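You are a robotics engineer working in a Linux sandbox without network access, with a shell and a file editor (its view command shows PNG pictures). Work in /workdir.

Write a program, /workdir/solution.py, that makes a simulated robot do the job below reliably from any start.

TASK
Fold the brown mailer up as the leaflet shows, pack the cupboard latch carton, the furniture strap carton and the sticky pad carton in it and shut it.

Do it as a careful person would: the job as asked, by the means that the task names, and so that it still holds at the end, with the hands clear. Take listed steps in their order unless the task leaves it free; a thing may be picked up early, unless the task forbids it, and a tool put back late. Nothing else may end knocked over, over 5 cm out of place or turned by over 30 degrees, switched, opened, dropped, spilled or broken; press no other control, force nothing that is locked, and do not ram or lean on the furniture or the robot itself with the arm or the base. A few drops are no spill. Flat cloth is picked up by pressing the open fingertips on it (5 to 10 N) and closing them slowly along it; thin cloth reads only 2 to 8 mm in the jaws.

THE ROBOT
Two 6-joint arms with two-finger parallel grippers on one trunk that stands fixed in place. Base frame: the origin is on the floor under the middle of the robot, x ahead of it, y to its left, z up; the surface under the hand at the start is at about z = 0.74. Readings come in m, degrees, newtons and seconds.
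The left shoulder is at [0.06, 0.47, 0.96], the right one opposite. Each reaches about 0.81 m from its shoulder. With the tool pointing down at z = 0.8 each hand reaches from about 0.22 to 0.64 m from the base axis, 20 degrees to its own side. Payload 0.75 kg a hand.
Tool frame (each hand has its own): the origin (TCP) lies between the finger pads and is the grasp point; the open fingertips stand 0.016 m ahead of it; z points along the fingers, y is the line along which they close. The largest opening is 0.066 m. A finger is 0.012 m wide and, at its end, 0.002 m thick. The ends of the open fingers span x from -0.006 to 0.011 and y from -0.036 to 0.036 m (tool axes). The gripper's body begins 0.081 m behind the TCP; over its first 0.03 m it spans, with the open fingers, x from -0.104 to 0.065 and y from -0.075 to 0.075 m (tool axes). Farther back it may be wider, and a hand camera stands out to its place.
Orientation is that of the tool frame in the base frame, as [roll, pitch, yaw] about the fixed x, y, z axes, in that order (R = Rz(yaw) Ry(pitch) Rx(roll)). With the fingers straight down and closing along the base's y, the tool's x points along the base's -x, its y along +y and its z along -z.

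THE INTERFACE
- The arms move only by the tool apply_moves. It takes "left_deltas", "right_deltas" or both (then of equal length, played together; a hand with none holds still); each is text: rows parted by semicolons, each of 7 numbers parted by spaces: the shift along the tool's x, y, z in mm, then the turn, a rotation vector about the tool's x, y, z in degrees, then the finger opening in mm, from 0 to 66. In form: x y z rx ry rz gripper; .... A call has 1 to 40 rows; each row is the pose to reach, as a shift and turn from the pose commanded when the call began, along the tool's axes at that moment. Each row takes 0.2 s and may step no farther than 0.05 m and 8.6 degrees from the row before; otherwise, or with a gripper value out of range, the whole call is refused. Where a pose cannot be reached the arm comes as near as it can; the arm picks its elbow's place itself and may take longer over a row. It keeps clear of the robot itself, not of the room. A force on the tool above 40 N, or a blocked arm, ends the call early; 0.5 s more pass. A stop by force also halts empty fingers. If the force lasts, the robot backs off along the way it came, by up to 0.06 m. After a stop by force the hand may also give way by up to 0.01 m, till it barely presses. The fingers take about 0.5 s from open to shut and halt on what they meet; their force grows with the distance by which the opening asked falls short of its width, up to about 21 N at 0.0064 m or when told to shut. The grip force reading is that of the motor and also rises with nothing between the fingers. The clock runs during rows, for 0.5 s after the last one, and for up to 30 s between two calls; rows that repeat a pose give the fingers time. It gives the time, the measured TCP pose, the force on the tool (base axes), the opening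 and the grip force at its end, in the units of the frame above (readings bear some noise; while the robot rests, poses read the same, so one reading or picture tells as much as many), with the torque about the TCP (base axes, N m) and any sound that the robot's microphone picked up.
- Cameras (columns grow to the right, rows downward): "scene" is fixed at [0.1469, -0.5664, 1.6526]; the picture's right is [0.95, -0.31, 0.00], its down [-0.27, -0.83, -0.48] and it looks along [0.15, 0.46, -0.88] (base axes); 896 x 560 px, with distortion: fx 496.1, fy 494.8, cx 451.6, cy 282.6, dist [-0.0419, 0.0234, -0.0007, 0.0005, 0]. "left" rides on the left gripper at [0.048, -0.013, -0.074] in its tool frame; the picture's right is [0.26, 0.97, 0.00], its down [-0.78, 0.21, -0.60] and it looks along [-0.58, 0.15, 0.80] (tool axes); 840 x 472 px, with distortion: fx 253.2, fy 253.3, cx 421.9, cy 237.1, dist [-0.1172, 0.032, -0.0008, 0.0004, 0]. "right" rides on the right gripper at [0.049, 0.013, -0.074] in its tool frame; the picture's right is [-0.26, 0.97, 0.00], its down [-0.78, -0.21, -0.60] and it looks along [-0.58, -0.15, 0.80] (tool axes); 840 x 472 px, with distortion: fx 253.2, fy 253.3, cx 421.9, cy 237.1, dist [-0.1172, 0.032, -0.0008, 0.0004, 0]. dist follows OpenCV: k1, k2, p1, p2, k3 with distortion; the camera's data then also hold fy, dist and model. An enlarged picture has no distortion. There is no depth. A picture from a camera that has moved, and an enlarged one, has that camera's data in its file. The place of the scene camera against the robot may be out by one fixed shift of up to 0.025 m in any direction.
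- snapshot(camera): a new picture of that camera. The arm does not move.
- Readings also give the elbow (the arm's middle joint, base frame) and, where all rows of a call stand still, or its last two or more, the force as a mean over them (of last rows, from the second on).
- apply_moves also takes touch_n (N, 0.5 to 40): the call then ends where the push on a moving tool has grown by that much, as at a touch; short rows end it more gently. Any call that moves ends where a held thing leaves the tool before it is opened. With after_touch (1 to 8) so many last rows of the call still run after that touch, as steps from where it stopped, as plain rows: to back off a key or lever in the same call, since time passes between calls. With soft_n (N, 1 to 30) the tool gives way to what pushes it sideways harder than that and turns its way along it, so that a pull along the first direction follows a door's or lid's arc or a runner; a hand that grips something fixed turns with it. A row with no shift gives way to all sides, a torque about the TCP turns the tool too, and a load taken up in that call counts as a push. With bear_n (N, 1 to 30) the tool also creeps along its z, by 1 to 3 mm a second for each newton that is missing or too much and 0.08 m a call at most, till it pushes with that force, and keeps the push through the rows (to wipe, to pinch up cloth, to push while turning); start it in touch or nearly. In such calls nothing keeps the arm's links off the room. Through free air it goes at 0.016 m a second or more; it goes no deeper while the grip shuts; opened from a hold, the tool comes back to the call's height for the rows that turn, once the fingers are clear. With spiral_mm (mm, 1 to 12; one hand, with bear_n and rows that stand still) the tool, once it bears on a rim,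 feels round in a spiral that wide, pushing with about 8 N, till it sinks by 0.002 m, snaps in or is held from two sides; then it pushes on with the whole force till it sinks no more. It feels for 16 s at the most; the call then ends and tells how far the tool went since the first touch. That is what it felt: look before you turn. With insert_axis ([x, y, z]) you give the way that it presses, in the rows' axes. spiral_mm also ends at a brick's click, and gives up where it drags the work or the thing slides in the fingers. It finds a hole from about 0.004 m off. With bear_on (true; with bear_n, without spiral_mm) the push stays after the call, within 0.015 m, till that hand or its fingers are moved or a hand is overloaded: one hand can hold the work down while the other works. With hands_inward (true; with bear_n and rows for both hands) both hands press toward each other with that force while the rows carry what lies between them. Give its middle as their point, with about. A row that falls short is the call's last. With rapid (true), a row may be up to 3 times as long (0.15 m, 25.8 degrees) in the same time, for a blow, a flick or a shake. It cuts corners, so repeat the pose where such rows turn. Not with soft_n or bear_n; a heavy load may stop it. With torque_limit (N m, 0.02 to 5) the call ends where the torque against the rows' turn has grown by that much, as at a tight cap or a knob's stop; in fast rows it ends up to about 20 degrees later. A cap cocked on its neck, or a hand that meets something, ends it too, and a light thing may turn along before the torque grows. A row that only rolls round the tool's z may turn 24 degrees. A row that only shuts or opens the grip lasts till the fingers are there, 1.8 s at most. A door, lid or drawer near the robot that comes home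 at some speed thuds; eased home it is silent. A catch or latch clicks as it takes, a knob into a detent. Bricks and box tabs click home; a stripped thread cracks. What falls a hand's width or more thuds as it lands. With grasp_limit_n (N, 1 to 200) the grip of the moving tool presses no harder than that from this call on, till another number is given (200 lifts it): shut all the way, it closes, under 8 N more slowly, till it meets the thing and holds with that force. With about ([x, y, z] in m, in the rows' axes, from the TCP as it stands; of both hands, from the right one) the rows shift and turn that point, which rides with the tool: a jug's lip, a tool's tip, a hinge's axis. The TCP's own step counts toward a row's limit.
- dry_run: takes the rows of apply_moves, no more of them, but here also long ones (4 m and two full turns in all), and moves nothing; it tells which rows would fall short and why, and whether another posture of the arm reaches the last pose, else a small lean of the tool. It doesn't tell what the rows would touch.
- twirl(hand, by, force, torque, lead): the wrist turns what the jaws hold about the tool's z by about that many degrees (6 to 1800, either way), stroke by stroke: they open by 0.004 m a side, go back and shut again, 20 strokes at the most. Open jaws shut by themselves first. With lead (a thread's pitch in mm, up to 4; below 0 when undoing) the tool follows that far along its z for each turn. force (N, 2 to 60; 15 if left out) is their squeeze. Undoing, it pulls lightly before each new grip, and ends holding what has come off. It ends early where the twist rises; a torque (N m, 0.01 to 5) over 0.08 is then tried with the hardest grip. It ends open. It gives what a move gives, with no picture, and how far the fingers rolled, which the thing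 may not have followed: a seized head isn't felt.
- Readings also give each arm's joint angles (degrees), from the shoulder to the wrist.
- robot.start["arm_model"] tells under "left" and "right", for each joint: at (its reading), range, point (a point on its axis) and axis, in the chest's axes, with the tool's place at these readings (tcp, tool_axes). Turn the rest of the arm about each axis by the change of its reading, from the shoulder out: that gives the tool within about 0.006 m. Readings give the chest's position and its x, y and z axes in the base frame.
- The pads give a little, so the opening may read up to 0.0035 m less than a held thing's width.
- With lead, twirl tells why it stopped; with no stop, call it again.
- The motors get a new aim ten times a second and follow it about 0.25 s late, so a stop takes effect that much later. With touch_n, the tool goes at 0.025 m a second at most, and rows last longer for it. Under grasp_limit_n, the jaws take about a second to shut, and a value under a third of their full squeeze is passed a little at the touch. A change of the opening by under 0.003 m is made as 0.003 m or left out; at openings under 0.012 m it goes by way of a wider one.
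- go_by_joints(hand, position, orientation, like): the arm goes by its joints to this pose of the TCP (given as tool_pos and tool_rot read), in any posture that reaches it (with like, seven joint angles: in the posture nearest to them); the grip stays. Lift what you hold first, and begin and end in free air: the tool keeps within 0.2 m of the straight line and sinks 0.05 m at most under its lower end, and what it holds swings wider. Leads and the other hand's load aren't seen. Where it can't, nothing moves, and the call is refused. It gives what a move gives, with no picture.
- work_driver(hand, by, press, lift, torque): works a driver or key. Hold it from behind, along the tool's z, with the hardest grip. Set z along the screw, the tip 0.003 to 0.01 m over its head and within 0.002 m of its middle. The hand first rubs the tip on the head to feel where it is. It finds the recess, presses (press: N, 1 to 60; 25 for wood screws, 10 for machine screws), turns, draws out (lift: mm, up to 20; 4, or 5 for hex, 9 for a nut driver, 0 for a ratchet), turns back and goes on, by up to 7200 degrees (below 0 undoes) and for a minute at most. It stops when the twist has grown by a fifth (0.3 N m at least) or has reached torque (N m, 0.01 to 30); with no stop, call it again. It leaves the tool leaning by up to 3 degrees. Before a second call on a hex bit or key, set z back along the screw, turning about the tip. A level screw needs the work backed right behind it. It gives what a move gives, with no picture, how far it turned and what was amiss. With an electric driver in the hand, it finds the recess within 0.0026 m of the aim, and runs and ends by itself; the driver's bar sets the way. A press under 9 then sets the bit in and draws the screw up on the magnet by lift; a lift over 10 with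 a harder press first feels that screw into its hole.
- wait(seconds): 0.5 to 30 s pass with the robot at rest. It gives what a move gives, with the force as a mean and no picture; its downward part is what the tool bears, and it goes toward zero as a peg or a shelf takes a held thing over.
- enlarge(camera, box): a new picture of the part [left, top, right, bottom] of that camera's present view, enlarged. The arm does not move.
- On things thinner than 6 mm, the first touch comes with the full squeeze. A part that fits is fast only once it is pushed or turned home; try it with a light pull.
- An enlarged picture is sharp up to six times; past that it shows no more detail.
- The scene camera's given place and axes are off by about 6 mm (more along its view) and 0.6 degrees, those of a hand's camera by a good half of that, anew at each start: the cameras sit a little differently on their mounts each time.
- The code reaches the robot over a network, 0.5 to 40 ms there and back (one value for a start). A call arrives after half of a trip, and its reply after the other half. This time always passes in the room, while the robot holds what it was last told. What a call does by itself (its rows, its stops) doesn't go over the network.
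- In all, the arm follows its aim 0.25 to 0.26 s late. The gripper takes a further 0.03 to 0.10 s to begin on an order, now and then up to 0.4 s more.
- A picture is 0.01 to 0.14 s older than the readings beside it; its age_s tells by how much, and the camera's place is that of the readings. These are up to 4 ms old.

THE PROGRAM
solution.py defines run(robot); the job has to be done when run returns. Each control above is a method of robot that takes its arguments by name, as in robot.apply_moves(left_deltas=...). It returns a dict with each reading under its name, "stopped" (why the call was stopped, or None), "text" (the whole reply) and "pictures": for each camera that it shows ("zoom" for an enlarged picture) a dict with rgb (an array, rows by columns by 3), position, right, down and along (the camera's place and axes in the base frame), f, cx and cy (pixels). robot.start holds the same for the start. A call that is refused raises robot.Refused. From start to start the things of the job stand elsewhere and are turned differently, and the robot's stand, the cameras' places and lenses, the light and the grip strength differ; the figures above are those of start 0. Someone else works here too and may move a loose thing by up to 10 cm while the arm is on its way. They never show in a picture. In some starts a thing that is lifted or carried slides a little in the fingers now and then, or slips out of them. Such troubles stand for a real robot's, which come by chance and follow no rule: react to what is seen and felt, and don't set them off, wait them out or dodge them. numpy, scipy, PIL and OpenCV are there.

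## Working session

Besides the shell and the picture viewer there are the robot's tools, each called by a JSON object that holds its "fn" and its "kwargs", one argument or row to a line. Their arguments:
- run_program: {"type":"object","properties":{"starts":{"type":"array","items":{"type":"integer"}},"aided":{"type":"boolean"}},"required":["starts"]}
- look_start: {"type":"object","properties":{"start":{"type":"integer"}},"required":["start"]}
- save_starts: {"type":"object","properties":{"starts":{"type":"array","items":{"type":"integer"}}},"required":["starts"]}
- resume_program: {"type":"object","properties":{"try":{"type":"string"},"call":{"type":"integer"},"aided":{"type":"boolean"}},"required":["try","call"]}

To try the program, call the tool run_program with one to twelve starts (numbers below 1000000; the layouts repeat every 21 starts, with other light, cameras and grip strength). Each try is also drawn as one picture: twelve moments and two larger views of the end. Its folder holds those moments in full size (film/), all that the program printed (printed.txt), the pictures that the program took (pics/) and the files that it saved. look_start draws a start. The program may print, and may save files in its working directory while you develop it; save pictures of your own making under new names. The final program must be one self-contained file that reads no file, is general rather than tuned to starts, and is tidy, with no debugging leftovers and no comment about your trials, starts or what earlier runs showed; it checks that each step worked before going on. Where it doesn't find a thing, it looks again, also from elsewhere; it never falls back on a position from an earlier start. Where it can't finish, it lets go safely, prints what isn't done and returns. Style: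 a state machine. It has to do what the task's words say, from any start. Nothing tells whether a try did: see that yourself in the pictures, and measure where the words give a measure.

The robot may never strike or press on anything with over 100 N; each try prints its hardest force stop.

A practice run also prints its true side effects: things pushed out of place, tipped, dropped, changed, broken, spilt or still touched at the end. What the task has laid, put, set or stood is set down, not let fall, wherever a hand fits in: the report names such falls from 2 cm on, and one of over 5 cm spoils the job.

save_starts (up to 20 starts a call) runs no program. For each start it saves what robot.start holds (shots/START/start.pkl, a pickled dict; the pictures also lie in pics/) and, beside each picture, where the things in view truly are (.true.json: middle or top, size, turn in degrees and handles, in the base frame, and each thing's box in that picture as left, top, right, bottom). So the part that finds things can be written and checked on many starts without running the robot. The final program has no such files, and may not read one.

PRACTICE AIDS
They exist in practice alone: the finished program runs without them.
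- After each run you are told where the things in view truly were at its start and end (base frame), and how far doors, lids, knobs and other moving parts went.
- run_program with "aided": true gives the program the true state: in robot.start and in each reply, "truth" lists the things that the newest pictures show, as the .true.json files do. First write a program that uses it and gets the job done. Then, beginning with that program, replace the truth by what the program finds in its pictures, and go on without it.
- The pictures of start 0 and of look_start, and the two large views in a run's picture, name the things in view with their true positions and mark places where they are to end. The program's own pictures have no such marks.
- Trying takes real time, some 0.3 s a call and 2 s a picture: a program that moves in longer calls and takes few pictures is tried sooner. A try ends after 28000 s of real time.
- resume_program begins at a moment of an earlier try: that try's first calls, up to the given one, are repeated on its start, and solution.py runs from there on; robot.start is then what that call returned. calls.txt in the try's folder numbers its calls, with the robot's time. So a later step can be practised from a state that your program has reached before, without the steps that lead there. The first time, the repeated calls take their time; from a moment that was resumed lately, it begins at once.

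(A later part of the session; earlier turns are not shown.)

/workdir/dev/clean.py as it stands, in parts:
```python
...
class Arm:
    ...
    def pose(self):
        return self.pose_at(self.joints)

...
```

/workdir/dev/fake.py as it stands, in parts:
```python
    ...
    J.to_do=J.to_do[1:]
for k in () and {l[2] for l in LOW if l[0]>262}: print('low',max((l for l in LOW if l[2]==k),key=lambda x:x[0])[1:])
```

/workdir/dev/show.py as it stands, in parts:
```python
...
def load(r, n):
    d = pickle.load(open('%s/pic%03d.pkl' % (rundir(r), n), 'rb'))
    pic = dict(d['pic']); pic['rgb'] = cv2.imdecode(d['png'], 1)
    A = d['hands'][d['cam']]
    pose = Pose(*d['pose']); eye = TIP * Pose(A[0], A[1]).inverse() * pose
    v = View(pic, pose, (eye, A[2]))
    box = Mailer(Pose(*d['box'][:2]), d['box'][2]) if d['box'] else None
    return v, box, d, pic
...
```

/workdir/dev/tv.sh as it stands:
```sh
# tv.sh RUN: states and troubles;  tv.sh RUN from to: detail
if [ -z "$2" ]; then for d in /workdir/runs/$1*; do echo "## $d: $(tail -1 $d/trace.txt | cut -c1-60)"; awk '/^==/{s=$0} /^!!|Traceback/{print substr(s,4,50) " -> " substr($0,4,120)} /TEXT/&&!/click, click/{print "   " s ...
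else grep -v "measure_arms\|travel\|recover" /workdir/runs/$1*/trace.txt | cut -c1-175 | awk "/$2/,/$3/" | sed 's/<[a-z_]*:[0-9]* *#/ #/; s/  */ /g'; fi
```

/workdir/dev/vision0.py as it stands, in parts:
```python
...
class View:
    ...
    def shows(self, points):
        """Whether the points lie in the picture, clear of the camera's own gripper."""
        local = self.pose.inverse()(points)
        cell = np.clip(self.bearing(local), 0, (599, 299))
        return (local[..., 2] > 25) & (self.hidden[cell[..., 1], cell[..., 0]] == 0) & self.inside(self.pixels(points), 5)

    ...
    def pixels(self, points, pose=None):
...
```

```bash
cd /workdir/dev; sh tv.sh 065_start12 '== clear the table' '== measure' | cut -c1-140 | head -90
```

```text
== clear the table ck01_28.pkl t35 real35
 CARTON p14 clc [285.6 308.8 740. ] 138 h17 mis 0.6 | true [290. 308. 748.] 138 t0
 CARTON p14 clc None | true [290. 308. 748.] 138 t0
 CARTON p14 fsc None | true [ 458. -244. 751.] -105 t0
 CARTON p14 fsc [ 451.9 -242.8 740. ] 75 h16 mis 1.1 | true [ 458. -244. 751.] -105 t0
 CARTON p14 spc None | true [ 318. -347. 748.] -7 t0
 CARTON p14 spc [ 313.1 -346. 740. ] 173 h16 mis 0.6 | true [ 318. -347. 748.] -7 t0
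 approach:13 #32 l tip [143.1 357.3 59.4] err [-0.1 -1.4 1.9] F [0 0 2] w65.9
 CARTON p15 clc [284.9 307.8 740. ] 139 h17 mis 1.1 | true [289. 307. 749.] 138 t0
 pick:4 #34 l tip [149.4 332.9 29.8] err [-0.8 -1.6 0.3] F [-1 3 1] w65.9
 pick:6 #39 l tip [149.6 334.7 5.5] err [-0.6 0.2 -2. ] F [ 0 -1 2] w65.9
 pick:9 #40 l tip [150. 335.8 4.4] err [-0.2 1.3 -3.1] F [ 0 -1 2] w0.0
!! the left hand does not hold the cupboard latch carton
 [f16] dB -4.9 0.7 -0.5 z1 t0
== clear the table ck01_48.pkl t66 real61
 CARTON p18 clc [226.6 260.8 740. ] 142 h17 mis 1.0 | true [231. 260. 748.] 142 t0
 CARTON p18 clc None | true [231. 260. 748.] 142 t0
 CARTON p18 fsc None | true [ 458. -244. 751.] -105 t0
 CARTON p18 fsc [ 451.6 -243.3 740. ] 76 h16 mis 1.3 | true [ 458. -244. 751.] -105 t0
 CARTON p18 spc None | true [ 318. -347. 748.] -7 t0
 CARTON p18 spc [ 312.8 -346.6 740. ] 173 h16 mis 0.7 | true [ 318. -347. 748.] -7 t0
 approach:13 #52 l tip [ 73.4 330.4 57.8] err [0. 0.9 0.3] F [0 0 2] w65.9
 CARTON p19 clc [226.6 259.8 740. ] 142 h17 mis 1.0 | true [231. 260. 748.] 142 t0
 pick:4 #54 l tip [ 82.8 305.1 27.9] err [ 0.6 -0.8 -1.6] F [-1 3 1] w65.9
 pick:6 #56 l tip [ 80.8 307.8 7.3] err [-1.4 1.8 -0.2] F [0 0 2] w65.9
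 pick:9 #57 l tip [ 80.6 308.3 5.7] err [-1.7 2.3 -1.8] F [ 1 -1 5] w49.0
 pick:12 #58 l tip [ 81.8 305.4 33.5] err [-0.4 -0.5 1. ] F [ 1 1 -4] w49.0
 park:9 #59 l tip [186.4 356.8 32.2] err [-1.2 0.7 -0.3] F [-2 3 1] w49.0
 set_down:2 #60 l tip [185.5 357.5 7.4] err [-2.1 1.4 -0.1] F [0 1 2] w49.0
 set_down:3 #61 l tip [185.6 356.8 7. ] err [-2. 0.7 -0.5] F [ 0 -1 1] w63.0
 set_down:5 #62 l tip [188.1 355.3 88.8] err [ 0.5 -0.8 1.3] F [ 0 0 -4] w63.0
 approach:13 #63 r tip [ 6.1 -246.8 54.2] err [-0.2 -1.5 -2.3] F [-1 0 2] w65.9
 CARTON p20 fsc [ 453.3 -241.1 740. ] 75 h16 mis 0.5 | true [ 458. -244. 751.] -105 t0
 pick:4 #65 r tip [ 28. -225. 27.2] err [ 1.8 1. -1.3] F [-4 0 2] w65.9
 pick:6 #70 r tip [ 24.2 -226.9 5.8] err [-2. -0.9 -0.7] F [-1 0 2] w65.9
 pick:9 #71 r tip [ 23.1 -227. 3.4] err [-3.1 -0.9 -3.1] F [-4 0 2] w45.0
 pick:12 #72 r tip [ 25.7 -227.3 29.6] err [-0.5 -1.2 -1.9] F [ 1 0 -3] w45.0
 park:9 #73 r tip [ -24.4 -316.9 30.2] err [-1.8 -1.3 -1.3] F [ 5 -1 -2] w45.0
 set_down:2 #74 r tip [ -24. -317.8 5.7] err [-1.3 -2.3 -0.8] F [ 1 -1 3] w45.0
 set_down:3 #75 r tip [ -23.6 -317.2 5.2] err [-1. -1.7 -1.3] F [0 0 2] w59.0
 set_down:5 #76 r tip [ -23.1 -316.6 86.7] err [-0.5 -1. 0.2] F [ 0 0 -4] w59.0
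 LOOK clear_table:10 p22 [318.9 -57.3] 29.5 764/789 764/789 | dB -5.1 0.7 -0.5 z1 t0 (0s)
 slide:18 #80 l tip [ 32.9 188.9 71. ] err [-2.1 -1.1 -1.8] F [0 5 0] w65.9
 slide:18 #80 r tip [ -0.1 -188.7 66.3] err [-0.1 1.3 -6.5] F [-5 -1 0] w65.0
 LOOK slide:19<clear_table:11 p24 [318.9 -57.6] 29.5 374/374 374/374 | dB -5.1 0.4 -0.5 z1 t0 (0s)
 slide:22 #83 l tip [ 33.1 191.8 2.2] err [-2. 1.6 -0.6] F [-1 -1 20] w0.0
 slide:22 #83 r tip [ -1.1 -189.6 2.7] err [-1.3 0.2 -0.1] F [ 0 -1 18] w0.0
 slide:24 #84 l tip [136.6 212.9 2.3] err [ 5.9 2.4 -0.5] F [-8 5 18] w0.0
 slide:24 #84 r tip [-91.3 -98.9 2.5] err [-4.4 4.1 -0.3] F [ 6 -3 5] w0.0
 slide:26 #85 l tip [137.1 212.8 51.3] err [ 0.5 -0.1 -1. ] F [ 0 0 -4] w0.0
 slide:26 #85 r tip [-90.1 -97.8 55. ] err [1.2 1.1 2.5] F [ 0 0 -3] w0.0
 LOOK slide:29<clear_table:11 p26 [298.5 -8.1] 3.2 828/849 828/849 | dB -5.5 0.9 0.2 z1 t0 (1s)
 CARTON p28 clc [289.6 345.2 740. ] 180 h17 mis 0.6 | true [294. 345. 748.] 180 t0
 CARTON p28 clc None | true [294. 345. 748.] 180 t0
 CARTON p28 fsc None | true [ 461. -347. 748.] 179 t0
 CARTON p28 fsc [ 454.6 -345.3 740. ] -2 h16 mis 1.1 | true [ 461. -347. 748.] 179 t0
 CARTON p28 spc None | true [ 318. -347. 748.] -7 t0
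 CARTON p28 spc [ 312.9 -346.3 740. ] 173 h16 mis 0.7 | true [ 318. -347. 748.] -7 t0
 LOOK clear_table:10 p30 [298.4 -8.1] 3.1 829/842 829/842 | dB -5.6 0.9 0.1 z1 t0 (0s)
== measure the arms ck02_94.pkl t134 real131
```

```bash
cd /workdir/dev; cat find.py; ls /workdir/runs/065_start12 | grep jpg
```

```text
# ---------------------------------------------------------------- finding things on the table

def seek_blank(view):
    """The flat blank's likeliest place in one picture, and how well its shape is matched there."""
    cell, half = 5.0, 64
    xs, ys = np.arange(-250, 900, cell), np.arange(-750, 750, cell)
    ground = np.stack([*np.meshgrid(xs, ys, indexing="ij"), np.full((len(xs), len(ys)), TABLE + CARD)], -1)
    seen = view.shows(ground) & (ground[..., 0] > 150) & (ground[..., 0] < 680)
    if seen.sum() < 2000:
        return None, 0.0
    tan = sample(view.tan, view.pixels(ground))
    plan = np.float32(np.clip((tan / np.percentile(tan[seen], 96) - 0.68) / 0.12, -1, 1) * seen)
    best = (0.0, None)
    for yaw in range(-180, 180, 4):
        shape = np.zeros((2 * half + 1,) * 2, np.uint8)
        cv2.fillPoly(shape, [np.int32((OUTLINE @ rot_z(yaw)[:2, :2].T / cell + half + 0.5)[:, ::-1])], 1)
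        score = cv2.matchTemplate(plan, np.float32(2.0 * shape - cv2.dilate(shape, np.ones((13, 13)))), cv2.TM_CCORR) / shape.sum()
        i, j = np.unravel_index(np.argmax(score), score.shape)
        if score[i, j] > best[0]:
            best = score[i, j], on_table(xs[i + half], ys[j + half], yaw)
    return best[1], best[0]


# Each carton: its size, and the range of hue and the least saturation of its print.
CARTONS = {"cupboard latch carton": (vec(105, 50, 17), (195, 228), 0.45),
           "furniture strap carton": (vec(95, 46, 16), (14, 31), 0.6),
           "sticky pad carton": (vec(70, 42, 16), (105, 165), 0.27)}
CUBE = np.array([(a, b, c) for a in (-0.5, 0.5) for b in (-0.5, 0.5) for c in (0, 1)])
ROSE = np.array([(cos(a), sin(a)) for a in range(0, 360, 10)])


class Carton:
    """A carton as it lies: the pose of its foot's middle, its length, width and height there, and how far the picture departs from that."""

    def __init__(self, name, pose, size, misfit=0.0):
        self.name, self.pose, self.size, self.misfit = name, pose, size, misfit

    def at(self, pose):
        return Carton(self.name, pose, self.size)

    def footprint(self, margin=0.0):
        """Points all over its foot, grown by the margin."""
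        grid = np.linspace(-0.5, 0.5, 9)
        return self.pose(np.array([(a, b, 0) for a in grid for b in grid]) * (self.size + 2 * margin))


def carton_outlines(view, name):
    """Outlines of the patches that have a carton's colour, each with its label, the largest first."""
    size, (low, high), least = CARTONS[name]
    hue, saturation, value = cv2.split(cv2.cvtColor(view.smooth, cv2.COLOR_RGB2HSV))
    strong = (hue > low) & (hue < high) & (saturation > least) & (value > 45)
    _, labels, stats, middles = cv2.connectedComponentsWithStats(cv2.dilate(np.uint8(strong), np.ones((7, 7))))
    for k in 1 + np.argsort(-stats[1:, 4])[:4]:
        seed, middle = strong & (labels == k), view.on_plane(middles[k:k + 1], TABLE + 10)[0]
        if seed.sum() < 25 or not (130 < middle[0] < 720 and abs(middle[1]) < 620):
            continue
        near = np.zeros(seed.shape, np.uint8)
        cv2.fillConvexPoly(near, cv2.convexHull(np.int32(view.pixels(middle + np.c_[ROSE, np.zeros(len(ROSE))] * 0.95 * size[0]))), 1)
        ring, near = cv2.dilate(near, np.ones((9, 9))) > near, near > 0
        if not ring.any() or not (seed & near).any():
            continue
        ink = np.median(view.smooth[seed & (value >= np.median(value[seed]))], 0)
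        white = view.smooth[near][np.argmax(view.smooth[near].min(1))]
        around = view.smooth[ring & ~strong]
        around = [np.median(part, 0) for part in np.array_split(around[np.argsort(around.sum(1))], 8) if len(part)]
        own = [ink * t for t in np.linspace(0.4, 1.1, 8)] + [ink + t * (white - ink) for t in np.linspace(0.1, 1, 10)]
        palette = np.sqrt(own + [colour * t for colour in around for t in np.linspace(0.3, 1.2, 7)])
        whole = np.zeros(seed.shape, np.uint8)
        whole[near] = cKDTree(palette).query(np.sqrt(view.smooth[near]))[1] < len(own)
        parts = cv2.connectedComponents(cv2.morphologyEx(whole, cv2.MORPH_OPEN, np.ones((3, 3))))[1]
        counts = np.bincount(parts[seed], minlength=2)[1:]
        if counts.any():
            yield cv2.convexHull(cv2.findNonZero(np.uint8(np.isin(parts, 1 + np.flatnonzero(counts > 0.1 * counts.max())))))[:, 0].astype(float)


def fit_carton(view, name, outline, floor, loose=0.0):
    """The carton, lying on any of its faces at a height within about `loose` of `floor`, whose silhouette is most like the outline;
    its sides may be lost in the shade."""
    extent, fits = (outline @ ROSE.T).max(0) + 0.3, []
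    for handicap, order, corners in ((0, (0, 1, 2), CUBE), (0.3, (0, 1, 2), CUBE[1::2]), (1, (0, 2, 1), CUBE), (1.5, (1, 2, 0), CUBE)):
        size = CARTONS[name][0][list(order)]
        middle, sides, yaw = cv2.minAreaRect(np.float32(view.on_plane(outline, floor + size[2] / 2)[:, :2]))
        scale = np.linalg.norm(vec(*middle, floor) - view.pose.p) / view.focal[0]

        def placed(x):
            return Pose((x[0], x[1], floor + loose * x[3]), rot_z(x[2]))

        def misfits(x):
            return np.r_[((view.pixels(placed(x)(corners * size)) @ ROSE.T).max(0) - extent) * scale, x[3]]

        fit = min((least_squares(misfits, (*middle, yaw + quarter, 0), method="lm", max_nfev=100) for quarter in (0, 90)), key=lambda f: f.cost)
        fits.append(Carton(name, placed(fit.x), size, np.sqrt(2 * fit.cost / len(ROSE)) + handicap))
    return min(fits, key=lambda carton: carton.misfit)


def seek_carton(view, name, floor=TABLE, loose=0.0):
    """The patch within the arms' reach that is most like the carton, or None."""
    found = [fit_carton(view, name, outline, floor, loose) for outline in carton_outlines(view, name)]
    return min((carton for carton in found if carton.misfit < 15), key=lambda carton: carton.misfit, default=None)
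f016_trouble.jpg
f130_trouble.jpg
f136_trouble.jpg
f142_trouble.jpg
```

```bash
cd /workdir/dev; cat > hist.py <<'EOF'
import sys,glob,pickle,numpy as np
last=None
for f in sorted(glob.glob('/workdir/runs/%s/pic*.pkl'%sys.argv[1])):
    t=pickle.load(open(f,'rb'))['truth']; t=next((v for k,v in t.items() if k.startswith(sys.argv[2])),None)
    if t:
        s=(np.round(np.array(t['centre'])*1e3).tolist(),t['yaw'],t['tilt'])
        if last is None or np.abs(np.subtract(s[0],last[0])).max()>1.5 or abs(s[1]-last[1])>2: print(prev if last else '',f[-7:-4],*s); last=s
        prev=f[-7:-4]
EOF
python3 hist.py 065_start12 sticky; grep -n "^==\|LOOK" /workdir/runs/065_start12/trace.txt | awk '{print $2,$3,$4,$5}' | tr '\n' ';' | cut -c1-1900
```

```text
 001 [318.0, -347.0, 748.0] -7.0 0
078 079 [320.0, -334.0, 761.0] -7.0 90
find the mailer ck00_0.pkl;clear the table ck01_28.pkl;clear the table ck01_48.pkl;LOOK clear_table:10 p22 [318.9;LOOK slide:19<clear_table:11 p24 [318.9;LOOK slide:29<clear_table:11 p26 [298.5;LOOK clear_table:10 p30 [298.4;measure the arms ck02_94.pkl;LOOK measure_finely:1 p32 [298.5;fold the back wall;LOOK wall:3 p46 [298.3;LOOK hold_base:6<swing_wall:23 p48 [298.5;LOOK lift_edge:3<swing_wall:25 p50 [299.2;LOOK lift_edge:20<swing_wall:25 p51 [299.8;LOOK swing_wall:40<wall:9 p53 [380.2;LOOK wall:11 p55 [388.;fold the front wall;LOOK wall:3 p57 [387.6;LOOK hold_base:6<swing_wall:23 p59 [387.9;LOOK lift_edge:3<swing_wall:25 p61 [388.2;LOOK lift_edge:20<swing_wall:25 p62 [388.3;LOOK wall:11 p64 [390.3;fold the left ears;LOOK ears:2 p66 [390.;LOOK hold_base:6<ears:4 p68 [391.2;LOOK ears:5 p70 [391.2;LOOK ears:12 p72 [391.6;fold the right ears;LOOK ears:2 p74 [391.6;LOOK hold_base:6<ears:4 p76 [392.3;LOOK ears:5 p78 [392.2;LOOK ears:12 p80 [394.9;fold the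 right side;LOOK hold_ears:5<side:11 p82 [395.4;LOOK hold_ears:11<side:11 p84 [395.3;LOOK hold_ears:15<side:11 p86 [395.5;LOOK lift_edge:3<raise_side:11 p88 [395.8;LOOK lift_edge:20<raise_side:11 p89 [395.9;LOOK raise_side:18<side:15 p90 [395.8;LOOK side:23 p92 [396.1;fold the left side;LOOK hold_base:6<side:13 p94 [395.;LOOK lift_edge:3<raise_side:11 p96 [396.9;LOOK lift_edge:20<raise_side:11 p97 [396.9;LOOK raise_side:18<side:15 p98 [395.9;LOOK side:23 p100 [396.4;fold the tuck flap;LOOK hold_side:6<tuck:1 p102 [396.8;LOOK tuck:2 p104 [331.;LOOK tuck:5 p106 [329.7;fold the left wing;LOOK hold_side:6<wing:2 p108 [327.2;LOOK wing:3 p110 [333.1;LOOK wing:8 p112 [334.1;fold the right wing;LOOK hold_side:6<wing:2 p114 [333.1;LOOK wing:3 p116 [333.8;LOOK wing:8 p118 [335.4;pack the cupboard latch;LOOK put_in:11<pack:9 p121 [335.9;pack the furniture strap;LOOK put_in:11<pack:9 p125 [336.8;pack the sticky pad;pack the sticky p
```

```bash
cd /workdir/dev; sed -i "s/^for k in () and {l\[2\] for l in LOW if l\[0\]>262}/for k in os.environ.get('LOW',()) and {l[2] for l in LOW if l[0]>285}/" fake.py; for o in "0 0 0" "-5 -13 7" "0 25 -9" "0 -25 -9"; do echo "# $o"; LOW=1 python3 fake.py 0 99 $o 2>&1 | grep -E "^low|FAIL"; done; sh tv.sh 065_start12 '== fold the right ears' '== fold the right side' | grep fold_ear
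```

```text
# 0 0 0
low (array([346., 288., 766.]), 'swing_wall:50<wall:9')
low (array([324., 294., 765.]), 'fold_ear:14<ears:8')
low (array([ 299., -298.,  765.]), 'fold_ear:12<ears:8')
low (array([346., 288., 766.]), 'swing_wall:49<wall:9')
low (array([346., 288., 766.]), 'swing_wall:32<wall:9')
# -5 -13 7
FAILED Trouble('the mailer does not slide to its place') [('clear_table', 11), ('slide', 30)]
# 0 25 -9
FAILED Trouble('the mailer does not slide to its place') [('clear_table', 11), ('slide', 30)]
# 0 -25 -9
FAILED Trouble('the mailer does not slide to its place') [('clear_table', 11), ('slide', 30)]
 fold_ear:12 #240 r tip [ -84. -120.4 14.1] err [-0.1 7.6 2.3] F [-1 0 5] w0.0
 fold_ear:14 #241 r tip [-46.3 -97. 19. ] err [ 3.5 -7. -3.3] F [-2 -3 3] w44.5
 fold_ear:15 #242 r tip [-51. -73.4 16.5] err [ 5.4 -8.4 -3.7] F [-1 -3 3] w22.1
 fold_ear:16 #243 r tip [-54.7 -72.6 14.9] err [ 7.2 -7.6 -3.7] F [6 4 0] w4.3
 fold_ear:17 #244 r tip [ -65.2 -160.4 80.9] err [ 2.8 -4.6 -0. ] F [ 4 3 -4] w46.2
 fold_ear:12 #245 r tip [ 83. -134.8 4.8] err [ 1. -6.8 -5.5] F [-8 -4 6] w0.0
 fold_ear:14 #246 r tip [ 53.1 -94.4 17.9] err [ 1.3 -4.4 -4.9] F [-3 -3 2] w46.6
 fold_ear:15 #247 r tip [ 67.9 -72.4 34. ] err [ 1.9 -7.4 -4.5] F [-5 -4 2] w22.7
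 fold_ear:16 #248 r tip [ 74. -72.8 32.3] err [ 2.8 -7.8 -4.1] F [-5 -3 1] w4.3
 fold_ear:17 #249 r tip [ 72. -176.8 70. ] err [-1. -3.9 -3.7] F [ 6 1 -4] w46.2
```

```bash
cd /workdir/dev; python3 hist.py 065_start6 sticky;  python3 hist.py 065_start13 furn; sh tv.sh 065_start6 '== pack the sticky' '== shut' | cut -c1-120 | grep -v "set_down\|put_in" | head -16;  sh tv.sh 065_start13 '== pack the furn' '!!' | cut -c1-120 | head -12; sh tv.sh 065_start12 '== pack the sticky' '!!' | cut -c1-120 | head -16
```

```text
 001 [464.0, -388.0, 748.0] 46.0 0
148 150 [506.0, -308.0, 748.0] 46.0 0
154 155 [349.0, -220.0, 853.0] 91.0 1
156 157 [349.0, -3.0, 784.0] 93.0 0
161 162 [327.0, -6.0, 784.0] 105.0 0
170 172 [337.0, -71.0, 784.0] 128.0 0
 001 [257.0, -316.0, 748.0] -113.0 0
015 016 [283.0, -350.0, 748.0] 179.0 0
122 123 [283.0, -352.0, 748.0] 179.0 0
123 125 [306.0, -413.0, 748.0] -178.0 0
129 130 [331.0, -230.0, 849.0] -90.0 1
131 132 [337.0, -6.0, 768.0] -90.0 0
== pack the sticky pad carton ck14_535.pkl t909 real1071
 approach:13 #536 r tip [ 112.8 -398.3 57.3] err [-0.1 -0.1 0.8] F [2 1 3] w65.7
 CARTON p148 spc [ 464.9 -385.4 740. ] 45 h16 mis 0.8 | true [ 464. -388. 748.] 46 t0
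 pick:4 #538 r tip [ 133.1 -380.5 26.8] err [ 1.2 0.1 -1.7] F [-5 0 1] w65.7
 pick:6 #541 r tip [ 131. -380.8 6. ] err [-0.9 -0.3 -0.5] F [-1 0 2] w65.7
 pick:9 #542 r tip [ 131.1 -380.6 4.8] err [-0.8 -0. -1.7] F [2 0 1] w0.0
!! the right hand does not hold the sticky pad carton
 [f149] dB -2.8 0.6 -1.1 z0 t0 tf=98(64)
== pack the sticky pad carton ck14_549.pkl t931 real1084
 LOOK pack:3 p151 [341.2 -0.4] 1.2 372/528 372/528 | dB -1.8 2.6 1.2 z0 t0 (0s)
 lies_inside:2 #552 r tip [ -7.9 -59.6 118.7] err [-2.9 0.4 -1.3] F [-3 -6 0] w65.9
 CARTON p152 spc None | true [ 506. -308. 748.] 46 t0
 approach:13 #554 r tip [ 98.2 -406. 59.2] err [ 0.8 -1.1 2.7] F [2 1 2] w65.9
 CARTON p153 spc [ 505.3 -306.3 740. ] 46 h16 mis 0.8 | true [ 506. -308. 748.] 46 t0
 approach:13 #556 r tip [ 138. -325.2 56.7] err [-1.9 1.8 0.2] F [1 1 1] w65.9
 CARTON p154 spc [ 505.7 -306. 740. ] 46 h16 mis 0.9 | true [ 506. -308. 748.] 46 t0
== pack the furniture strap carton ck13_457.pkl t784 real926
 approach:13 #458 r tip [ -70.9 -341.7 58.2] err [ 0.5 -0.3 1.7] F [1 1 2] w66.0
 CARTON p123 fsc [ 290.7 -347. 740. ] 180 h16 mis 0.7 | true [ 283. -352. 748.] 179 t0
 pick:4 #460 r tip [ -42.5 -341.8 27.1] err [ 2.2 1.5 -1.4] F [-3 -1 2] w66.0
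 pick:6 #465 r tip [ -49. -343.6 4.5] err [-4.3 -0.3 -2. ] F [0 1 5] w65.5
 pick:9 #466 r tip [ -50.5 -345.1 2.8] err [-5.9 -1.8 -3.7] F [ 0 -1 2] w0.0
!! the right hand does not hold the furniture strap carton
== pack the furniture strap carton ck13_473.pkl t809 real941
 LOOK pack:3 p126 [336.9 -5.8] -0.1 406/556 407/557 | dB 2.9 4.2 0.9 z0 t0 (0s)
 lies_inside:2 #476 r tip [ -8.4 -64.4 112.8] err [-3.4 -4.4 -7.2] F [-2 -4 -1] w65.5
 CARTON p127 fsc [334.3 61.2 776.6] 169 h46 mis 4.6 | true [ 306. -413. 748.] -178 t0
 approach:13 #478 r tip [ -71.7 -342.4 56.4] err [-1. -1.2 -0.1] F [1 1 2] w65.5
== pack the sticky pad carton ck14_483.pkl t829 real962
 approach:13 #484 r tip [ -49. -338. 54.6] err [-1.2 1. -1.9] F [0 1 3] w65.9
 CARTON p127 spc [ 317.9 -333.6 740. ] 172 h42 mis 4.2 | true [ 320. -334. 761.] -7 t90
 approach:13 #486 r tip [ -45.8 -327.4 83.7] err [-3. -1.5 1.2] F [0 0 2] w65.9
 CARTON p128 spc [ 306.1 -331. 740. ] 176 h70 mis 3.4 | true [ 320. -334. 761.] -7 t90
 approach:13 #488 r tip [ -54. -324.5 112.2] err [0.7 0.5 1.7] F [1 1 2] w65.9
 CARTON p129 spc [ 306.5 -331.7 740. ] -4 h70 mis 3.1 | true [ 320. -334. 761.] -7 t90
 pick:4 #490 r tip [ -28.2 -327.3 83.2] err [1.2 0. 0.7] F [-3 -1 2] w38.1
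 pick:6 #492 r tip [ -30.3 -327.7 59.2] err [-0.9 -0.4 -1.3] F [ 2 -1 2] w38.1
 pick:9 #493 r tip [ -31. -328.2 57.8] err [-1.6 -0.9 -2.7] F [ 0 -1 2] w0.0
!! the right hand does not hold the sticky pad carton
== pack the sticky pad carton ck14_500.pkl t853 real977
 LOOK pack:3 p132 [336.6 -4.2] 0.1 389/579 389/579 | dB -5.4 0.8 0.1 z0 t0 (0s)
 lies_inside:2 #503 r tip [ -8.2 -59.7 115.5] err [-3.2 0.3 -4.5] F [-4 -5 0] w65.6
 CARTON p133 spc None | true [ 320. -334. 761.] -7 t90
 approach:13 #505 r tip [ -53.3 -325.2 112.5] err [2.2 0.5 2. ] F [0 0 2] w65.6
```

```bash
cd /workdir/dev; sh tv.sh 065_start0 '== shut' '!!' | cut -c1-140 | head -14; sh tv.sh 065_start6 '== shut' '!!' | cut -c1-140 | head -16; echo; sh tv.sh 065_start13 '== shut' '== end' | cut -c1-140; ls ../runs/065_start0 ../runs/065_start6 | grep jpg
```

```text
== shut the lid ck15_520.pkl t914 real1067
 LOOK shut:1 p137 [341.8 2.6] 1.7 377/541 380/541 | dB -2.2 0.6 -0.3 z0 t0 lfe=96(90) (0s)
 hold_top:5 #523 r tip [ -2.1 -115.1 106. ] err [-2.1 -0.1 1. ] F [-3 -3 2] w65.9
 LOOK hold_top:6<shut:2 p139 [341.3 3.3] 2.4 347/505 345/504 | dB -2.7 1.3 0.4 z0 t0 tf=98(64) (0s)
 hold_top:7 #526 r tip [ 1.2 -90.3 79.6] err [ 1.2 0.2 -0.4] F [-3 -4 1] w0.0
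 hold_top:9 #531 r tip [ 1.3 -90. 71.8] err [1.3 0.5 0.8] F [ 2 3 24] w0.0
 bring_lid_over:10 #532 l tip [135.4 59.1 113.9] err [-1.4 1.1 -2.6] F [-5 3 2] w0.0
 bring_lid_over:12 #533 l tip [-25.3 58.2 92.4] err [1.7 0.2 0.6] F [ 1 -1 4] w0.0
 bring_lid_over:13 #534 l tip [ 29.7 170.8 155.2] err [2.3 0.8 3.4] F [ 4 -2 -2] w0.0
 LOOK shut:5 p141 [341.6 3.3] 1.8 198/330 198/330 | dB -2.4 1.3 -0.2 z1 t0 lid=42(40) tf=102(64) (1s)
 TEXT stopped in row 10 (right hand): the force on the tool passed its limit at 46 N (the readings are from after the stop); the commanded p
 close_lid:14 #538 l tip [ -6.2 63.1 130.7] err [0. 0. 0.] F [ 4 -4 -1] w57.3
!! a move ended early: stopped in row 10 (right hand): the force on the tool passed its limit at 46 N (the readings are from after the stop)
== shut the lid ck15_545.pkl t961 real1123
== shut the lid ck15_579.pkl t966 real1117
 LOOK shut:1 p159 [345. -5.8] 3.1 348/556 358/556 | dB -2.0 3.2 0.1 z0 t0 rlw=94(74) (0s)
 hold_top:5 #582 r tip [ -1.5 -114.8 103.3] err [-1.5 0.2 -1.7] F [-3 -3 2] w66.1
 LOOK hold_top:6<shut:2 p161 [344.4 -6.4] 3.0 324/479 324/479 | dB -2.6 2.6 0.0 z0 t0 tf=98(64) rlw=94(74) (0s)
 hold_top:7 #585 r tip [ 1.3 -90.2 78.9] err [ 1.3 0.3 -1.1] F [-3 -2 2] w0.0
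 hold_top:9 #588 r tip [ 0.9 -91.5 71.4] err [ 0.9 -1. 0.4] F [ 3 3 21] w0.0
 bring_lid_over:10 #589 l tip [136.1 56.9 111.2] err [-1.3 -1.1 -4.2] F [-5 3 2] w0.0
 bring_lid_over:12 #590 l tip [ 26.5 63.7 134.8] err [53.6 5.7 42.9] F [13 6 33] w0.0
 bring_lid_over:13 #591 l tip [ 30.4 169.6 153. ] err [ 2.9 -0.4 1.2] F [ 5 -3 -4] w0.0
 LOOK shut:5 p163 [324.3 -9.4] 15.1 56/319 74/336 169/280 | dB -1.7 2.6 0.1 z0 t0 lid=11(6) tf=98(64) rlw=94(80) (1s)
!! the mailer has moved
== shut the lid ck15_601.pkl t1011 real1175
 LOOK shut:1 p166 [324.1 -11. ] 14.8 291/483 291/482 | dB -1.9 1.0 -0.2 z0 t0 lid=10(6) tf=98(64) rlw=94(80) (0s)
 hold_top:5 #604 r tip [ -1.2 -113.6 105.3] err [-1.2 1.4 0.3] F [-4 -1 0] w66.1
 LOOK hold_top:6<shut:2 p168 [323.7 -9.7] 15.2 259/436 259/436 | dB -2.3 2.3 0.2 z0 t0 tf=98(64) rlw=94(87) (0s)
 hold_top:7 #607 r tip [ 1.2 -91.7 80.1] err [ 1.2 -1.2 0.1] F [-4 -2 2] w0.0

== shut the lid ck15_520.pkl t875 real998
 LOOK shut:1 p138 [338. -5.] 0.9 405/576 404/576 | dB 3.0 4.0 0.9 z0 t0 (0s)
 hold_top:5 #523 r tip [ -1.5 -115.3 104.8] err [-1.5 -0.3 -0.2] F [-3 -2 1] w66.0
 LOOK hold_top:6<shut:2 p140 [337.3 -4.4] 0.9 365/534 365/534 | dB 2.3 4.6 0.9 z0 t0 tf=92(66) (0s)
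 hold_top:7 #526 r tip [ 1.8 -90.2 79.3] err [ 1.8 0.3 -0.7] F [-3 -3 2] w0.0
 hold_top:9 #529 r tip [ 0.9 -89.9 72.2] err [0.9 0.6 1.2] F [ 0 0 26] w0.0
 bring_lid_over:10 #530 l tip [135.4 55.7 110.7] err [-2.9 -2.3 -3. ] F [-5 3 0] w0.0
 bring_lid_over:12 #531 l tip [-26.5 59.2 89.5] err [ 0.5 1.2 -2.4] F [1 0 4] w0.0
 bring_lid_over:13 #532 l tip [ 28. 171.4 153.4] err [0.5 1.4 1.6] F [ 5 -2 -3] w0.0
 LOOK shut:5 p142 [338.1 -3.6] 0.4 187/367 186/356 187/367 186/356 | dB 3.1 5.4 0.4 z1 t0 lid=42(41) tf=95(66) (2s)
 close_lid:14 #536 l tip [-18.4 21.9 125.2] err [-3.4 1.9 -3.6] F [-2 3 1] w60.2
 close_lid:15 #537 l tip [-20. 18.5 118.4] err [-2.8 -1.5 -0.8] F [ 3 -5 -1] w50.5
 close_lid:16 #538 l tip [-10.7 20.3 116.9] err [1.5 0.3 0.5] F [ 0 -6 0] w41.0
 close_lid:17 #539 l tip [-18.4 20.5 103.1] err [ 0.8 0.5 -0.7] F [-1 -5 0] w41.0
 close_lid:18 #540 l tip [-24.4 20.9 87.2] err [ 1.5 0.9 -1.5] F [-3 0 4] w44.2
 close_lid:19 #541 l tip [-43.5 21.6 91.9] err [ 3. 1.6 -1.8] F [ 1 0 -3] w62.0
 close_lid:21 #542 l tip [-56.7 23. 62.1] err [ 4.1 3. -1.9] F [ 1 -1 4] w62.0
 close_lid:22 #543 l tip [-57. 22.9 60.8] err [ 3.8 2.9 -1.6] F [ 1 1 16] w62.5
 close_lid:23 #544 l tip [-59.4 21. 114.7] err [1.4 1. 0.7] F [ 0 0 -3] w61.7
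 release:6 #546 r tip [ -0.3 -137.4 135.8] err [-0.5 1.3 -0.6] F [ 4 3 -2] w0.0
 LOOK shut:10 p144 [338.1 -5.1] 0.3 297/340 297/340 | dB 3.1 3.9 0.3 z0 t0 (1s)
== end t933 real1073
f058_trouble.jpg
f099_trouble.jpg
f142_trouble.jpg
f149_trouble.jpg
f156_trouble.jpg
f113_trouble.jpg
f120_trouble.jpg
f133_trouble.jpg
f149_trouble.jpg
f164_trouble.jpg
f171_trouble.jpg
f176_trouble.jpg
```

```bash
cd /workdir/dev; grep -h "LOOK wing:8\|LOOK tuck:5\|LOOK wing:3" ../runs/065_start{0,6,12,13}/trace.txt | cut -c1-150; cat show.py rl.py
```

```text
 LOOK tuck:5 p111 [330.7  -4.8] -0.7 202/335 202/332 | dB -3.3 -1.8 0.3 z1 t0 lid=-42(-40) (1s)
 LOOK wing:3 p115 [336.5  -2.1] -0.4 183/334 181/334 181/334 184/334 | dB -3.5 -2.1 -0.4 z0 t0 lid=-47(-40) (1s)
 LOOK wing:8 p117 [339.    1.6] -0.0 369/529 363/538 | dB -3.0 0.6 -0.0 z0 t0 lfe=96(90) llw=93(90) (2s)
 LOOK wing:3 p121 [337.    2.4] -0.1 234/331 232/330 | dB -2.0 0.4 -0.1 z1 t0 lid=-38(-40) lfe=96(90) (0s)
 LOOK wing:8 p123 [336.8   4. ] 1.3 404/542 441/569 | dB -2.2 0.0 0.3 z0 t0 lfe=96(90) rlw=93(90) (2s)
 LOOK tuck:5 p106 [329.3  -1.4] -0.3 227/318 223/323 | dB -0.7 0.6 0.7 z1 t0 lid=-42(-41) (1s)
 LOOK wing:3 p110 [333.4   1.3] -0.6 209/318 209/318 | dB -2.6 1.3 -0.6 z0 t0 lid=-44(-41) (0s)
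 LOOK wing:8 p112 [335.6   3.9] -1.5 338/504 377/512 | dB -2.4 2.9 -0.5 z0 t0 llw=146(90) (2s)
 LOOK wing:3 p117 [336.   -0.9] 1.0 228/356 228/356 | dB 0.0 0.1 1.0 z1 t0 lid=-39(-41) (0s)
 LOOK wing:8 p119 [334.5  -1.1] -1.1 370/522 350/521 | dB -1.5 1.9 -0.1 z0 t0 llw=138(94) (2s)
 LOOK wing:3 p124 [336.5   1.3] 0.1 255/348 255/348 | dB -1.5 2.3 0.1 z1 t0 lid=-41(-39) (0s)
 LOOK wing:8 p126 [337.9   1.7] 0.6 341/528 352/511 | dB -2.1 1.7 0.6 z0 t0 llw=101(97) (2s)
 LOOK wing:3 p130 [334.6   2. ] 0.1 197/315 197/315 | dB -2.4 1.0 0.1 z1 t0 lid=-42(-40) (0s)
 LOOK wing:8 p132 [335.2   4.3] 1.8 384/535 420/624 | dB -1.8 2.3 0.8 z0 t0 rlw=168(90) (2s)
 LOOK wing:3 p137 [338.5  -0.9] -1.6 233/359 234/358 | dB 0.5 1.1 -0.6 z1 t0 lid=-36(-40) (0s)
 LOOK wing:8 p139 [338.   -0.7] 0.7 383/555 395/540 | dB -2.0 2.3 0.7 z0 t0 rlw=94(94) (2s)
 LOOK tuck:5 p106 [329.7  -3.1] 0.4 230/336 232/341 | dB -5.3 0.9 0.4 z0 t0 lid=-42(-42) (1s)
 LOOK wing:3 p110 [333.1   0.9] 0.6 224/343 227/343 | dB -4.9 0.9 0.6 z0 t0 lid=-42(-42) (0s)
 LOOK wing:8 p112 [334.1   1.4] -0.0 361/551 362/566 | dB -5.9 1.4 -0.0 z0 t0 llw=93(90) (2s)
 LOOK wing:3 p116 [333.8  -2.9] 0.4 234/356 233/356 | dB -6.2 0.1 0.4 z1 t0 lid=-42(-40) (0s)
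 LOOK wing:8 p118 [335.4  -2.1] 0.6 412/577 410/577 | dB -5.6 0.9 0.6 z0 t0 rlw=92(90) (2s)
 LOOK tuck:5 p105 [332.9  -2. ] 0.5 200/342 201/346 | dB 4.9 5.0 1.5 z1 t0 lid=-41(-42) (1s)
 LOOK wing:3 p109 [338.7   2. ] 0.5 205/342 204/342 | dB 4.7 5.0 1.5 z1 t0 lid=-41(-41) (0s)
 LOOK wing:8 p111 [338.3   2.3] -0.3 364/561 362/561 | dB 3.3 5.3 0.7 z0 t0 llw=91(90) (2s)
 LOOK wing:3 p115 [335.5  -2. ] -0.6 200/344 200/344 | dB 4.5 4.0 0.4 z0 t0 lid=-39(-40) (0s)
 LOOK wing:8 p117 [336.1  -3.3] -0.1 412/609 414/609 | dB 3.1 4.7 -0.1 z0 t0 rlw=92(90) (2s)
import sys, pickle, glob, os
src = ''.join(open('/workdir/dev/%s.py' % n).read() for n in ('core', 'vision0', 'box', 'track', 'find'))
exec(src)
def rundir(r): return glob.glob('/workdir/runs/%s*' % r)[0]
def load(r, n):
    d = pickle.load(open('%s/pic%03d.pkl' % (rundir(r), n), 'rb'))
    pic = dict(d['pic']); pic['rgb'] = cv2.imdecode(d['png'], 1)
    A = d['hands'][d['cam']]
    pose = Pose(*d['pose']); eye = TIP * Pose(A[0], A[1]).inverse() * pose
    v = View(pic, pose, (eye, A[2]))
    box = Mailer(Pose(*d['box'][:2]), d['box'][2]) if d['box'] else None
    return v, box, d, pic
def fit_of(r, n):
    for k in (n, n + 1):
        f = '%s/fit%03d.pkl' % (rundir(r), k)
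        if os.path.exists(f):
            p, R, a = pickle.load(open(f, 'rb')); return Mailer(Pose(p, R), a)
def draw(v, pic, box, s=1.0):
    im = cv2.resize(np.ascontiguousarray(pic['rgb'][:, :, ::-1]), None, fx=s, fy=s)
    if box:
        P = Sight(v, BROWN).edges(box)[0]
        if len(P):
            for p in v.pixels(P): cv2.circle(im, tuple(np.int32((p + .5) * s)), 1, (0, 0, 255), -1)
    return im
if __name__ == '__main__':
    r = sys.argv[1]; ims = []
    for a in sys.argv[2:]:
        n = int(a.rstrip('n')); v, box, d, pic = load(r, n)
        ims.append(draw(v, pic, None if a.endswith('n') else fit_of(r, n) or box)); cv2.putText(ims[-1], a, (5, 20), 0, .7, (0, 255, 255), 2)
    while len(ims) % 2 and len(ims) > 1: ims.append(ims[0] * 0)
    im = np.vstack([np.hstack(ims[i:i + 2]) for i in range(0, len(ims), 2)])
    cv2.imwrite('/workdir/v/a.png', im)
from show import *
import time
HUE={'left':(.11,.14),'right':(.17,.175)}
def relook(r,ns,reach,seek,loose,guesses=({},),pre={},hue=HUE):
    L=[load(r,n) for n in ns]; b0=L[0][1].bent(pre); sights=[Sight(l[0],hue[l[2]['cam']]) for l in L]; t=time.time(); out=[]
    T=L[-1][2]['truth']|L[0][2]['truth']
    for radius in (0,reach):
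        for g in guesses:
            b,m,n=fit_mailer(sights,b0.bent(g),radius,seek,loose); out.append((m-.35*n,b))
            print(radius,m,n,round(m-.35*n),b.pose.p[:2].round(1),' '.join('%s=%.0f(%s)'%(''.join(w[0] for w in k.split()),b.angles[k],T.get(k,{}).get('now')) for k in seek|loose))
    print('%.1fs'%(time.time()-t)); return L,sights,max(out,key=lambda o:o[0])[1]
```

View /workdir/runs/065_start0/f142_trouble.jpg

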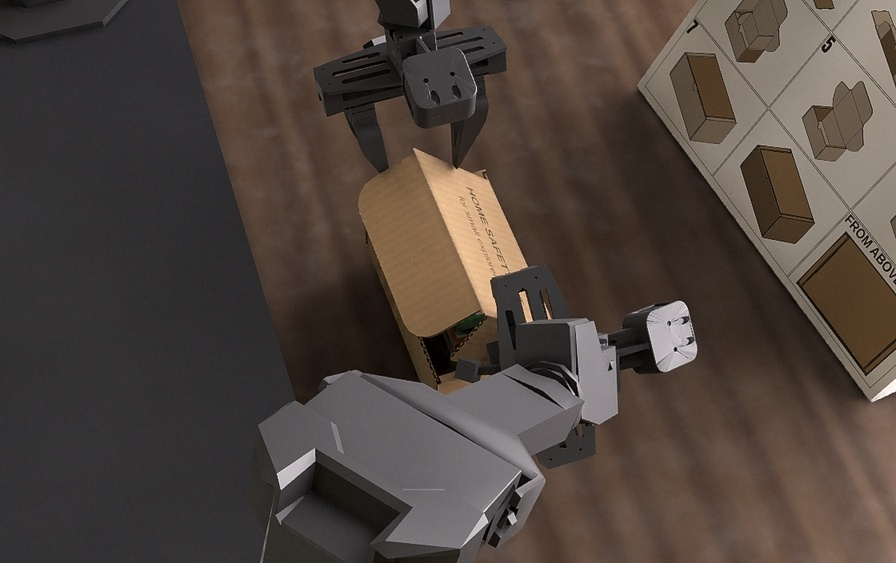

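```bash
cd /workdir/dev; python3 show.py 065_start6 111 112
```

```text
(no output)
```

View /workdir/v/a.png

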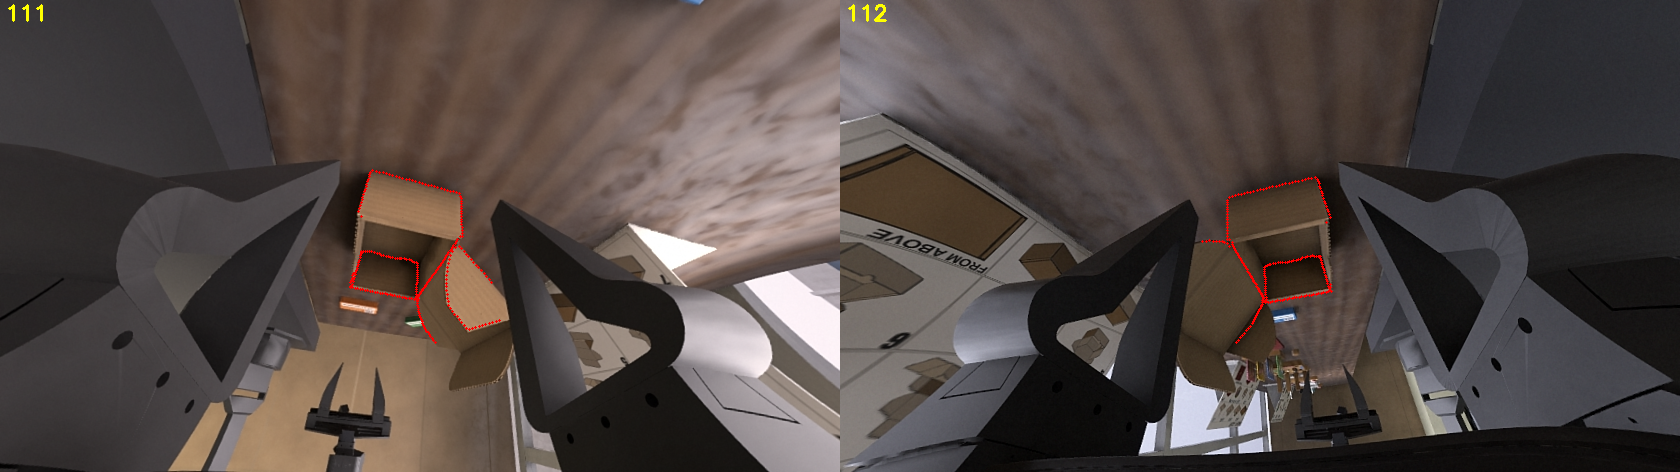

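```bash
cd /workdir/dev; sed -n 1,110p vision0.py
```

```text
# ---------------------------------------------------------------- pictures

FINGER_PARTS = [[(-2.3, 0, 16), (7.5, 0, 16), (7.5, 1.7, 16), (-2.3, 1.7, 16), (-20, 4.5, -33), (15, 4, -25), (15, 20, -25), (-20, 24, -33)],
                [(x, y, z) for x, z in ((-20, -33), (16, -31), (24, -41), (24, -60), (-25, -60)) for y in (4, 29)],
                [(x, y, z) for x in (-25, 18) for y, z in ((5, -52), (24, -52), (32, -66), (5, -66))]]


class View:
    """A picture with the pose and the lens of its camera; `hand` is a hand camera's place on the gripper, with the fingers' opening."""

    def __init__(self, picture, pose=None, hand=None):
        self.rgb = np.asarray(picture["rgb"])
        axes = np.array([picture["right"], picture["down"], picture["along"]], float).T
        self.pose = pose or Pose(np.array(picture["position"], float) * 1000, Rotation.from_matrix(axes).as_matrix())
        self.focal = vec(picture["f"], picture.get("fy", picture["f"]))
        self.centre = vec(picture["cx"], picture["cy"])
        self.lens = np.array(picture.get("dist") if picture.get("dist") is not None else np.zeros(5), float)
        self.smooth = cv2.GaussianBlur(self.rgb.astype(np.float32), (0, 0), 0.7)
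        self.tan = self.smooth @ np.float32([0.6, 1.0, -1.1])
        self.hidden = np.zeros((300, 600), np.uint8)
        if hand:
            eye, width = hand
            self.hidden[195:] = 1
            for part in FINGER_PARTS:
                for mirror in (vec(1, 1, 1), vec(1, -1, 1)):
                    corners = self.bearing(eye.inverse()((np.array(part) + (0, width / 2, 0)) * mirror))
                    cv2.fillConvexPoly(self.hidden, cv2.convexHull(corners), 1)
            self.hidden = cv2.dilate(self.hidden, np.ones((5, 5), np.uint8))

    @staticmethod
    def bearing(local):
        return np.int32(np.clip(local[..., :2] / np.maximum(local[..., 2:], 1), -20, 20) * 100 + (300, 150))

    def shows(self, points):
        """Whether the points lie in the picture, clear of the camera's own gripper."""
        local = self.pose.inverse()(points)
        cell = np.clip(self.bearing(local), 0, (599, 299))
        return (local[..., 2] > 25) & (self.hidden[cell[..., 1], cell[..., 0]] == 0) & self.inside(self.pixels(points), 5)

    def on_plane(self, pixels, height):
        """Where the pixels' rays meet a level plane."""
        K = np.array([[self.focal[0], 0, self.centre[0]], [0, self.focal[1], self.centre[1]], [0, 0, 1]])
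        rays = np.c_[cv2.undistortPoints(pixels[:, None], K, self.lens)[:, 0], np.ones(len(pixels))] @ self.pose.R.T
        return self.pose.p + rays * (height - self.pose.p[2]) / np.minimum(rays[:, 2:], -0.05)

    def pixels(self, points, pose=None):
        pose = pose or self.pose
        local = (points - pose.p) @ pose.R
        depth = np.maximum(local[..., 2], 1.0)
        x, y = np.clip(local[..., 0] / depth, -3, 3), np.clip(local[..., 1] / depth, -3, 3)
        k1, k2, p1, p2, k3 = self.lens
        r2 = x * x + y * y
        radial = 1 + r2 * (k1 + r2 * (k2 + r2 * k3))
        return np.stack([x * radial + 2 * p1 * x * y + p2 * (r2 + 2 * x * x),
                         y * radial + p1 * (r2 + 2 * y * y) + 2 * p2 * x * y], -1) * self.focal + self.centre

    def inside(self, pixels, margin=3):
        height, width = self.tan.shape
        return ((pixels > margin) & (pixels < vec(width, height) - 1 - margin)).all(-1)

    def normals(self, points, along, outward, pose=None):
        """Pixels of edge points, and the edges' unit normals in the picture, on the side of `outward`."""
        pixels = self.pixels(points, pose)
        t = self.pixels(points + 0.1 * along, pose) - pixels
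        n = np.stack([-t[:, 1], t[:, 0]], 1) / (np.linalg.norm(t, axis=1, keepdims=True) + 1e-12)
        side = np.sum(n * (self.pixels(points + 0.1 * outward, pose) - pixels), 1)
        return pixels, n * np.where(side < 0, -1, 1)[:, None]


def sample(image, pixels):
    flat = pixels.reshape(-1, pixels.shape[-2], 2).astype(np.float32)
    values = cv2.remap(image, flat, None, cv2.INTER_LINEAR, borderMode=cv2.BORDER_REPLICATE)
    return values.reshape(pixels.shape[:-1] + image.shape[2:])


def seek_steps(image, pixels, normals, radius, bright):
    """Where along each normal the image steps down from above `bright`, and by how much."""
    s = np.arange(-radius - 2, radius + 2.01, 0.5)
    v = sample(image, pixels[:, None] + normals[:, None] * s[:, None])
    drop, s = (v[:, 2:-6] - v[:, 6:-2]) * (v[:, :-8] > bright), s[4:-4]
    k = np.clip(np.argmax(drop * np.exp(-0.7 * (s / radius) ** 2), 1), 1, len(s) - 2)
    before, peak, after = (drop[np.arange(len(k)), k + i] for i in (-1, 0, 1))
    curve = np.minimum(before - 2 * peak + after, -1e-6)
    return s[k] + 0.5 * np.clip(0.5 * (before - after) / curve, -1, 1), peak


def robust_step(J, offsets, noise, prior, x):
    """One step of a robust linear fit, drawn toward x = 0 by the information `prior`."""
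    step = np.zeros(len(x))
    for i in range(8):
        weights = (1 + ((offsets - J @ step) / noise) ** 2) ** (-1 if i < 3 else -2) / noise ** 2
        information = (J * weights[:, None]).T @ J
        step = np.linalg.solve(information + prior, (J * weights[:, None]).T @ offsets - prior @ x)
    return step, offsets - J @ step, information


def along_edges(corners, step, shortest=4.5):
    """Points along a polyline, with its direction at each."""
    points, directions = [], []
    for a, b in zip(corners[:-1], corners[1:]):
        length = np.linalg.norm(b - a)
        count = max(1, int(length / step)) if length >= shortest else 0
        points += [a + (b - a) * (i + 0.5) / count for i in range(count)]
        directions += [(b - a) / length] * count
    return np.reshape(points, (-1, len(corners[0]))), np.reshape(directions, (-1, len(corners[0])))


def fit_camera(view, pose, points, along, outward, spread, radii):
```

```bash
cd /workdir/dev; sed -i 's/self.hidden\[195:\] = 1/self.hidden[222:] = 1/' vision0.py; cat > mask.py <<'EOF'
from show import *
ims=[]
for r,n in (('065_start6',111),('065_start6',112),('065_start6',85),('065_start6',110)):
    v,box,d,pic=load(r,n); im=np.ascontiguousarray(pic['rgb'][:,:,::-1]).copy()
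    g=np.stack(np.meshgrid(np.arange(-2.2,2.2,.04),np.arange(-1.1,1.1,.04),[1.]),-1).reshape(-1,3)*200; P=v.pose(g)
    for p in v.pixels(P[v.shows(P)]): cv2.circle(im,tuple(np.int32(p)),1,(0,0,255),-1)
    ims.append(im[200:]); print(d['hands'][d['cam']][2])
cv2.imwrite('/workdir/v/a.png',np.vstack([np.hstack(ims[:2]),np.hstack(ims[2:])]))
EOF
python3 mask.py
```

```text
66.10000000000001
63.5
30.8
8.5
```

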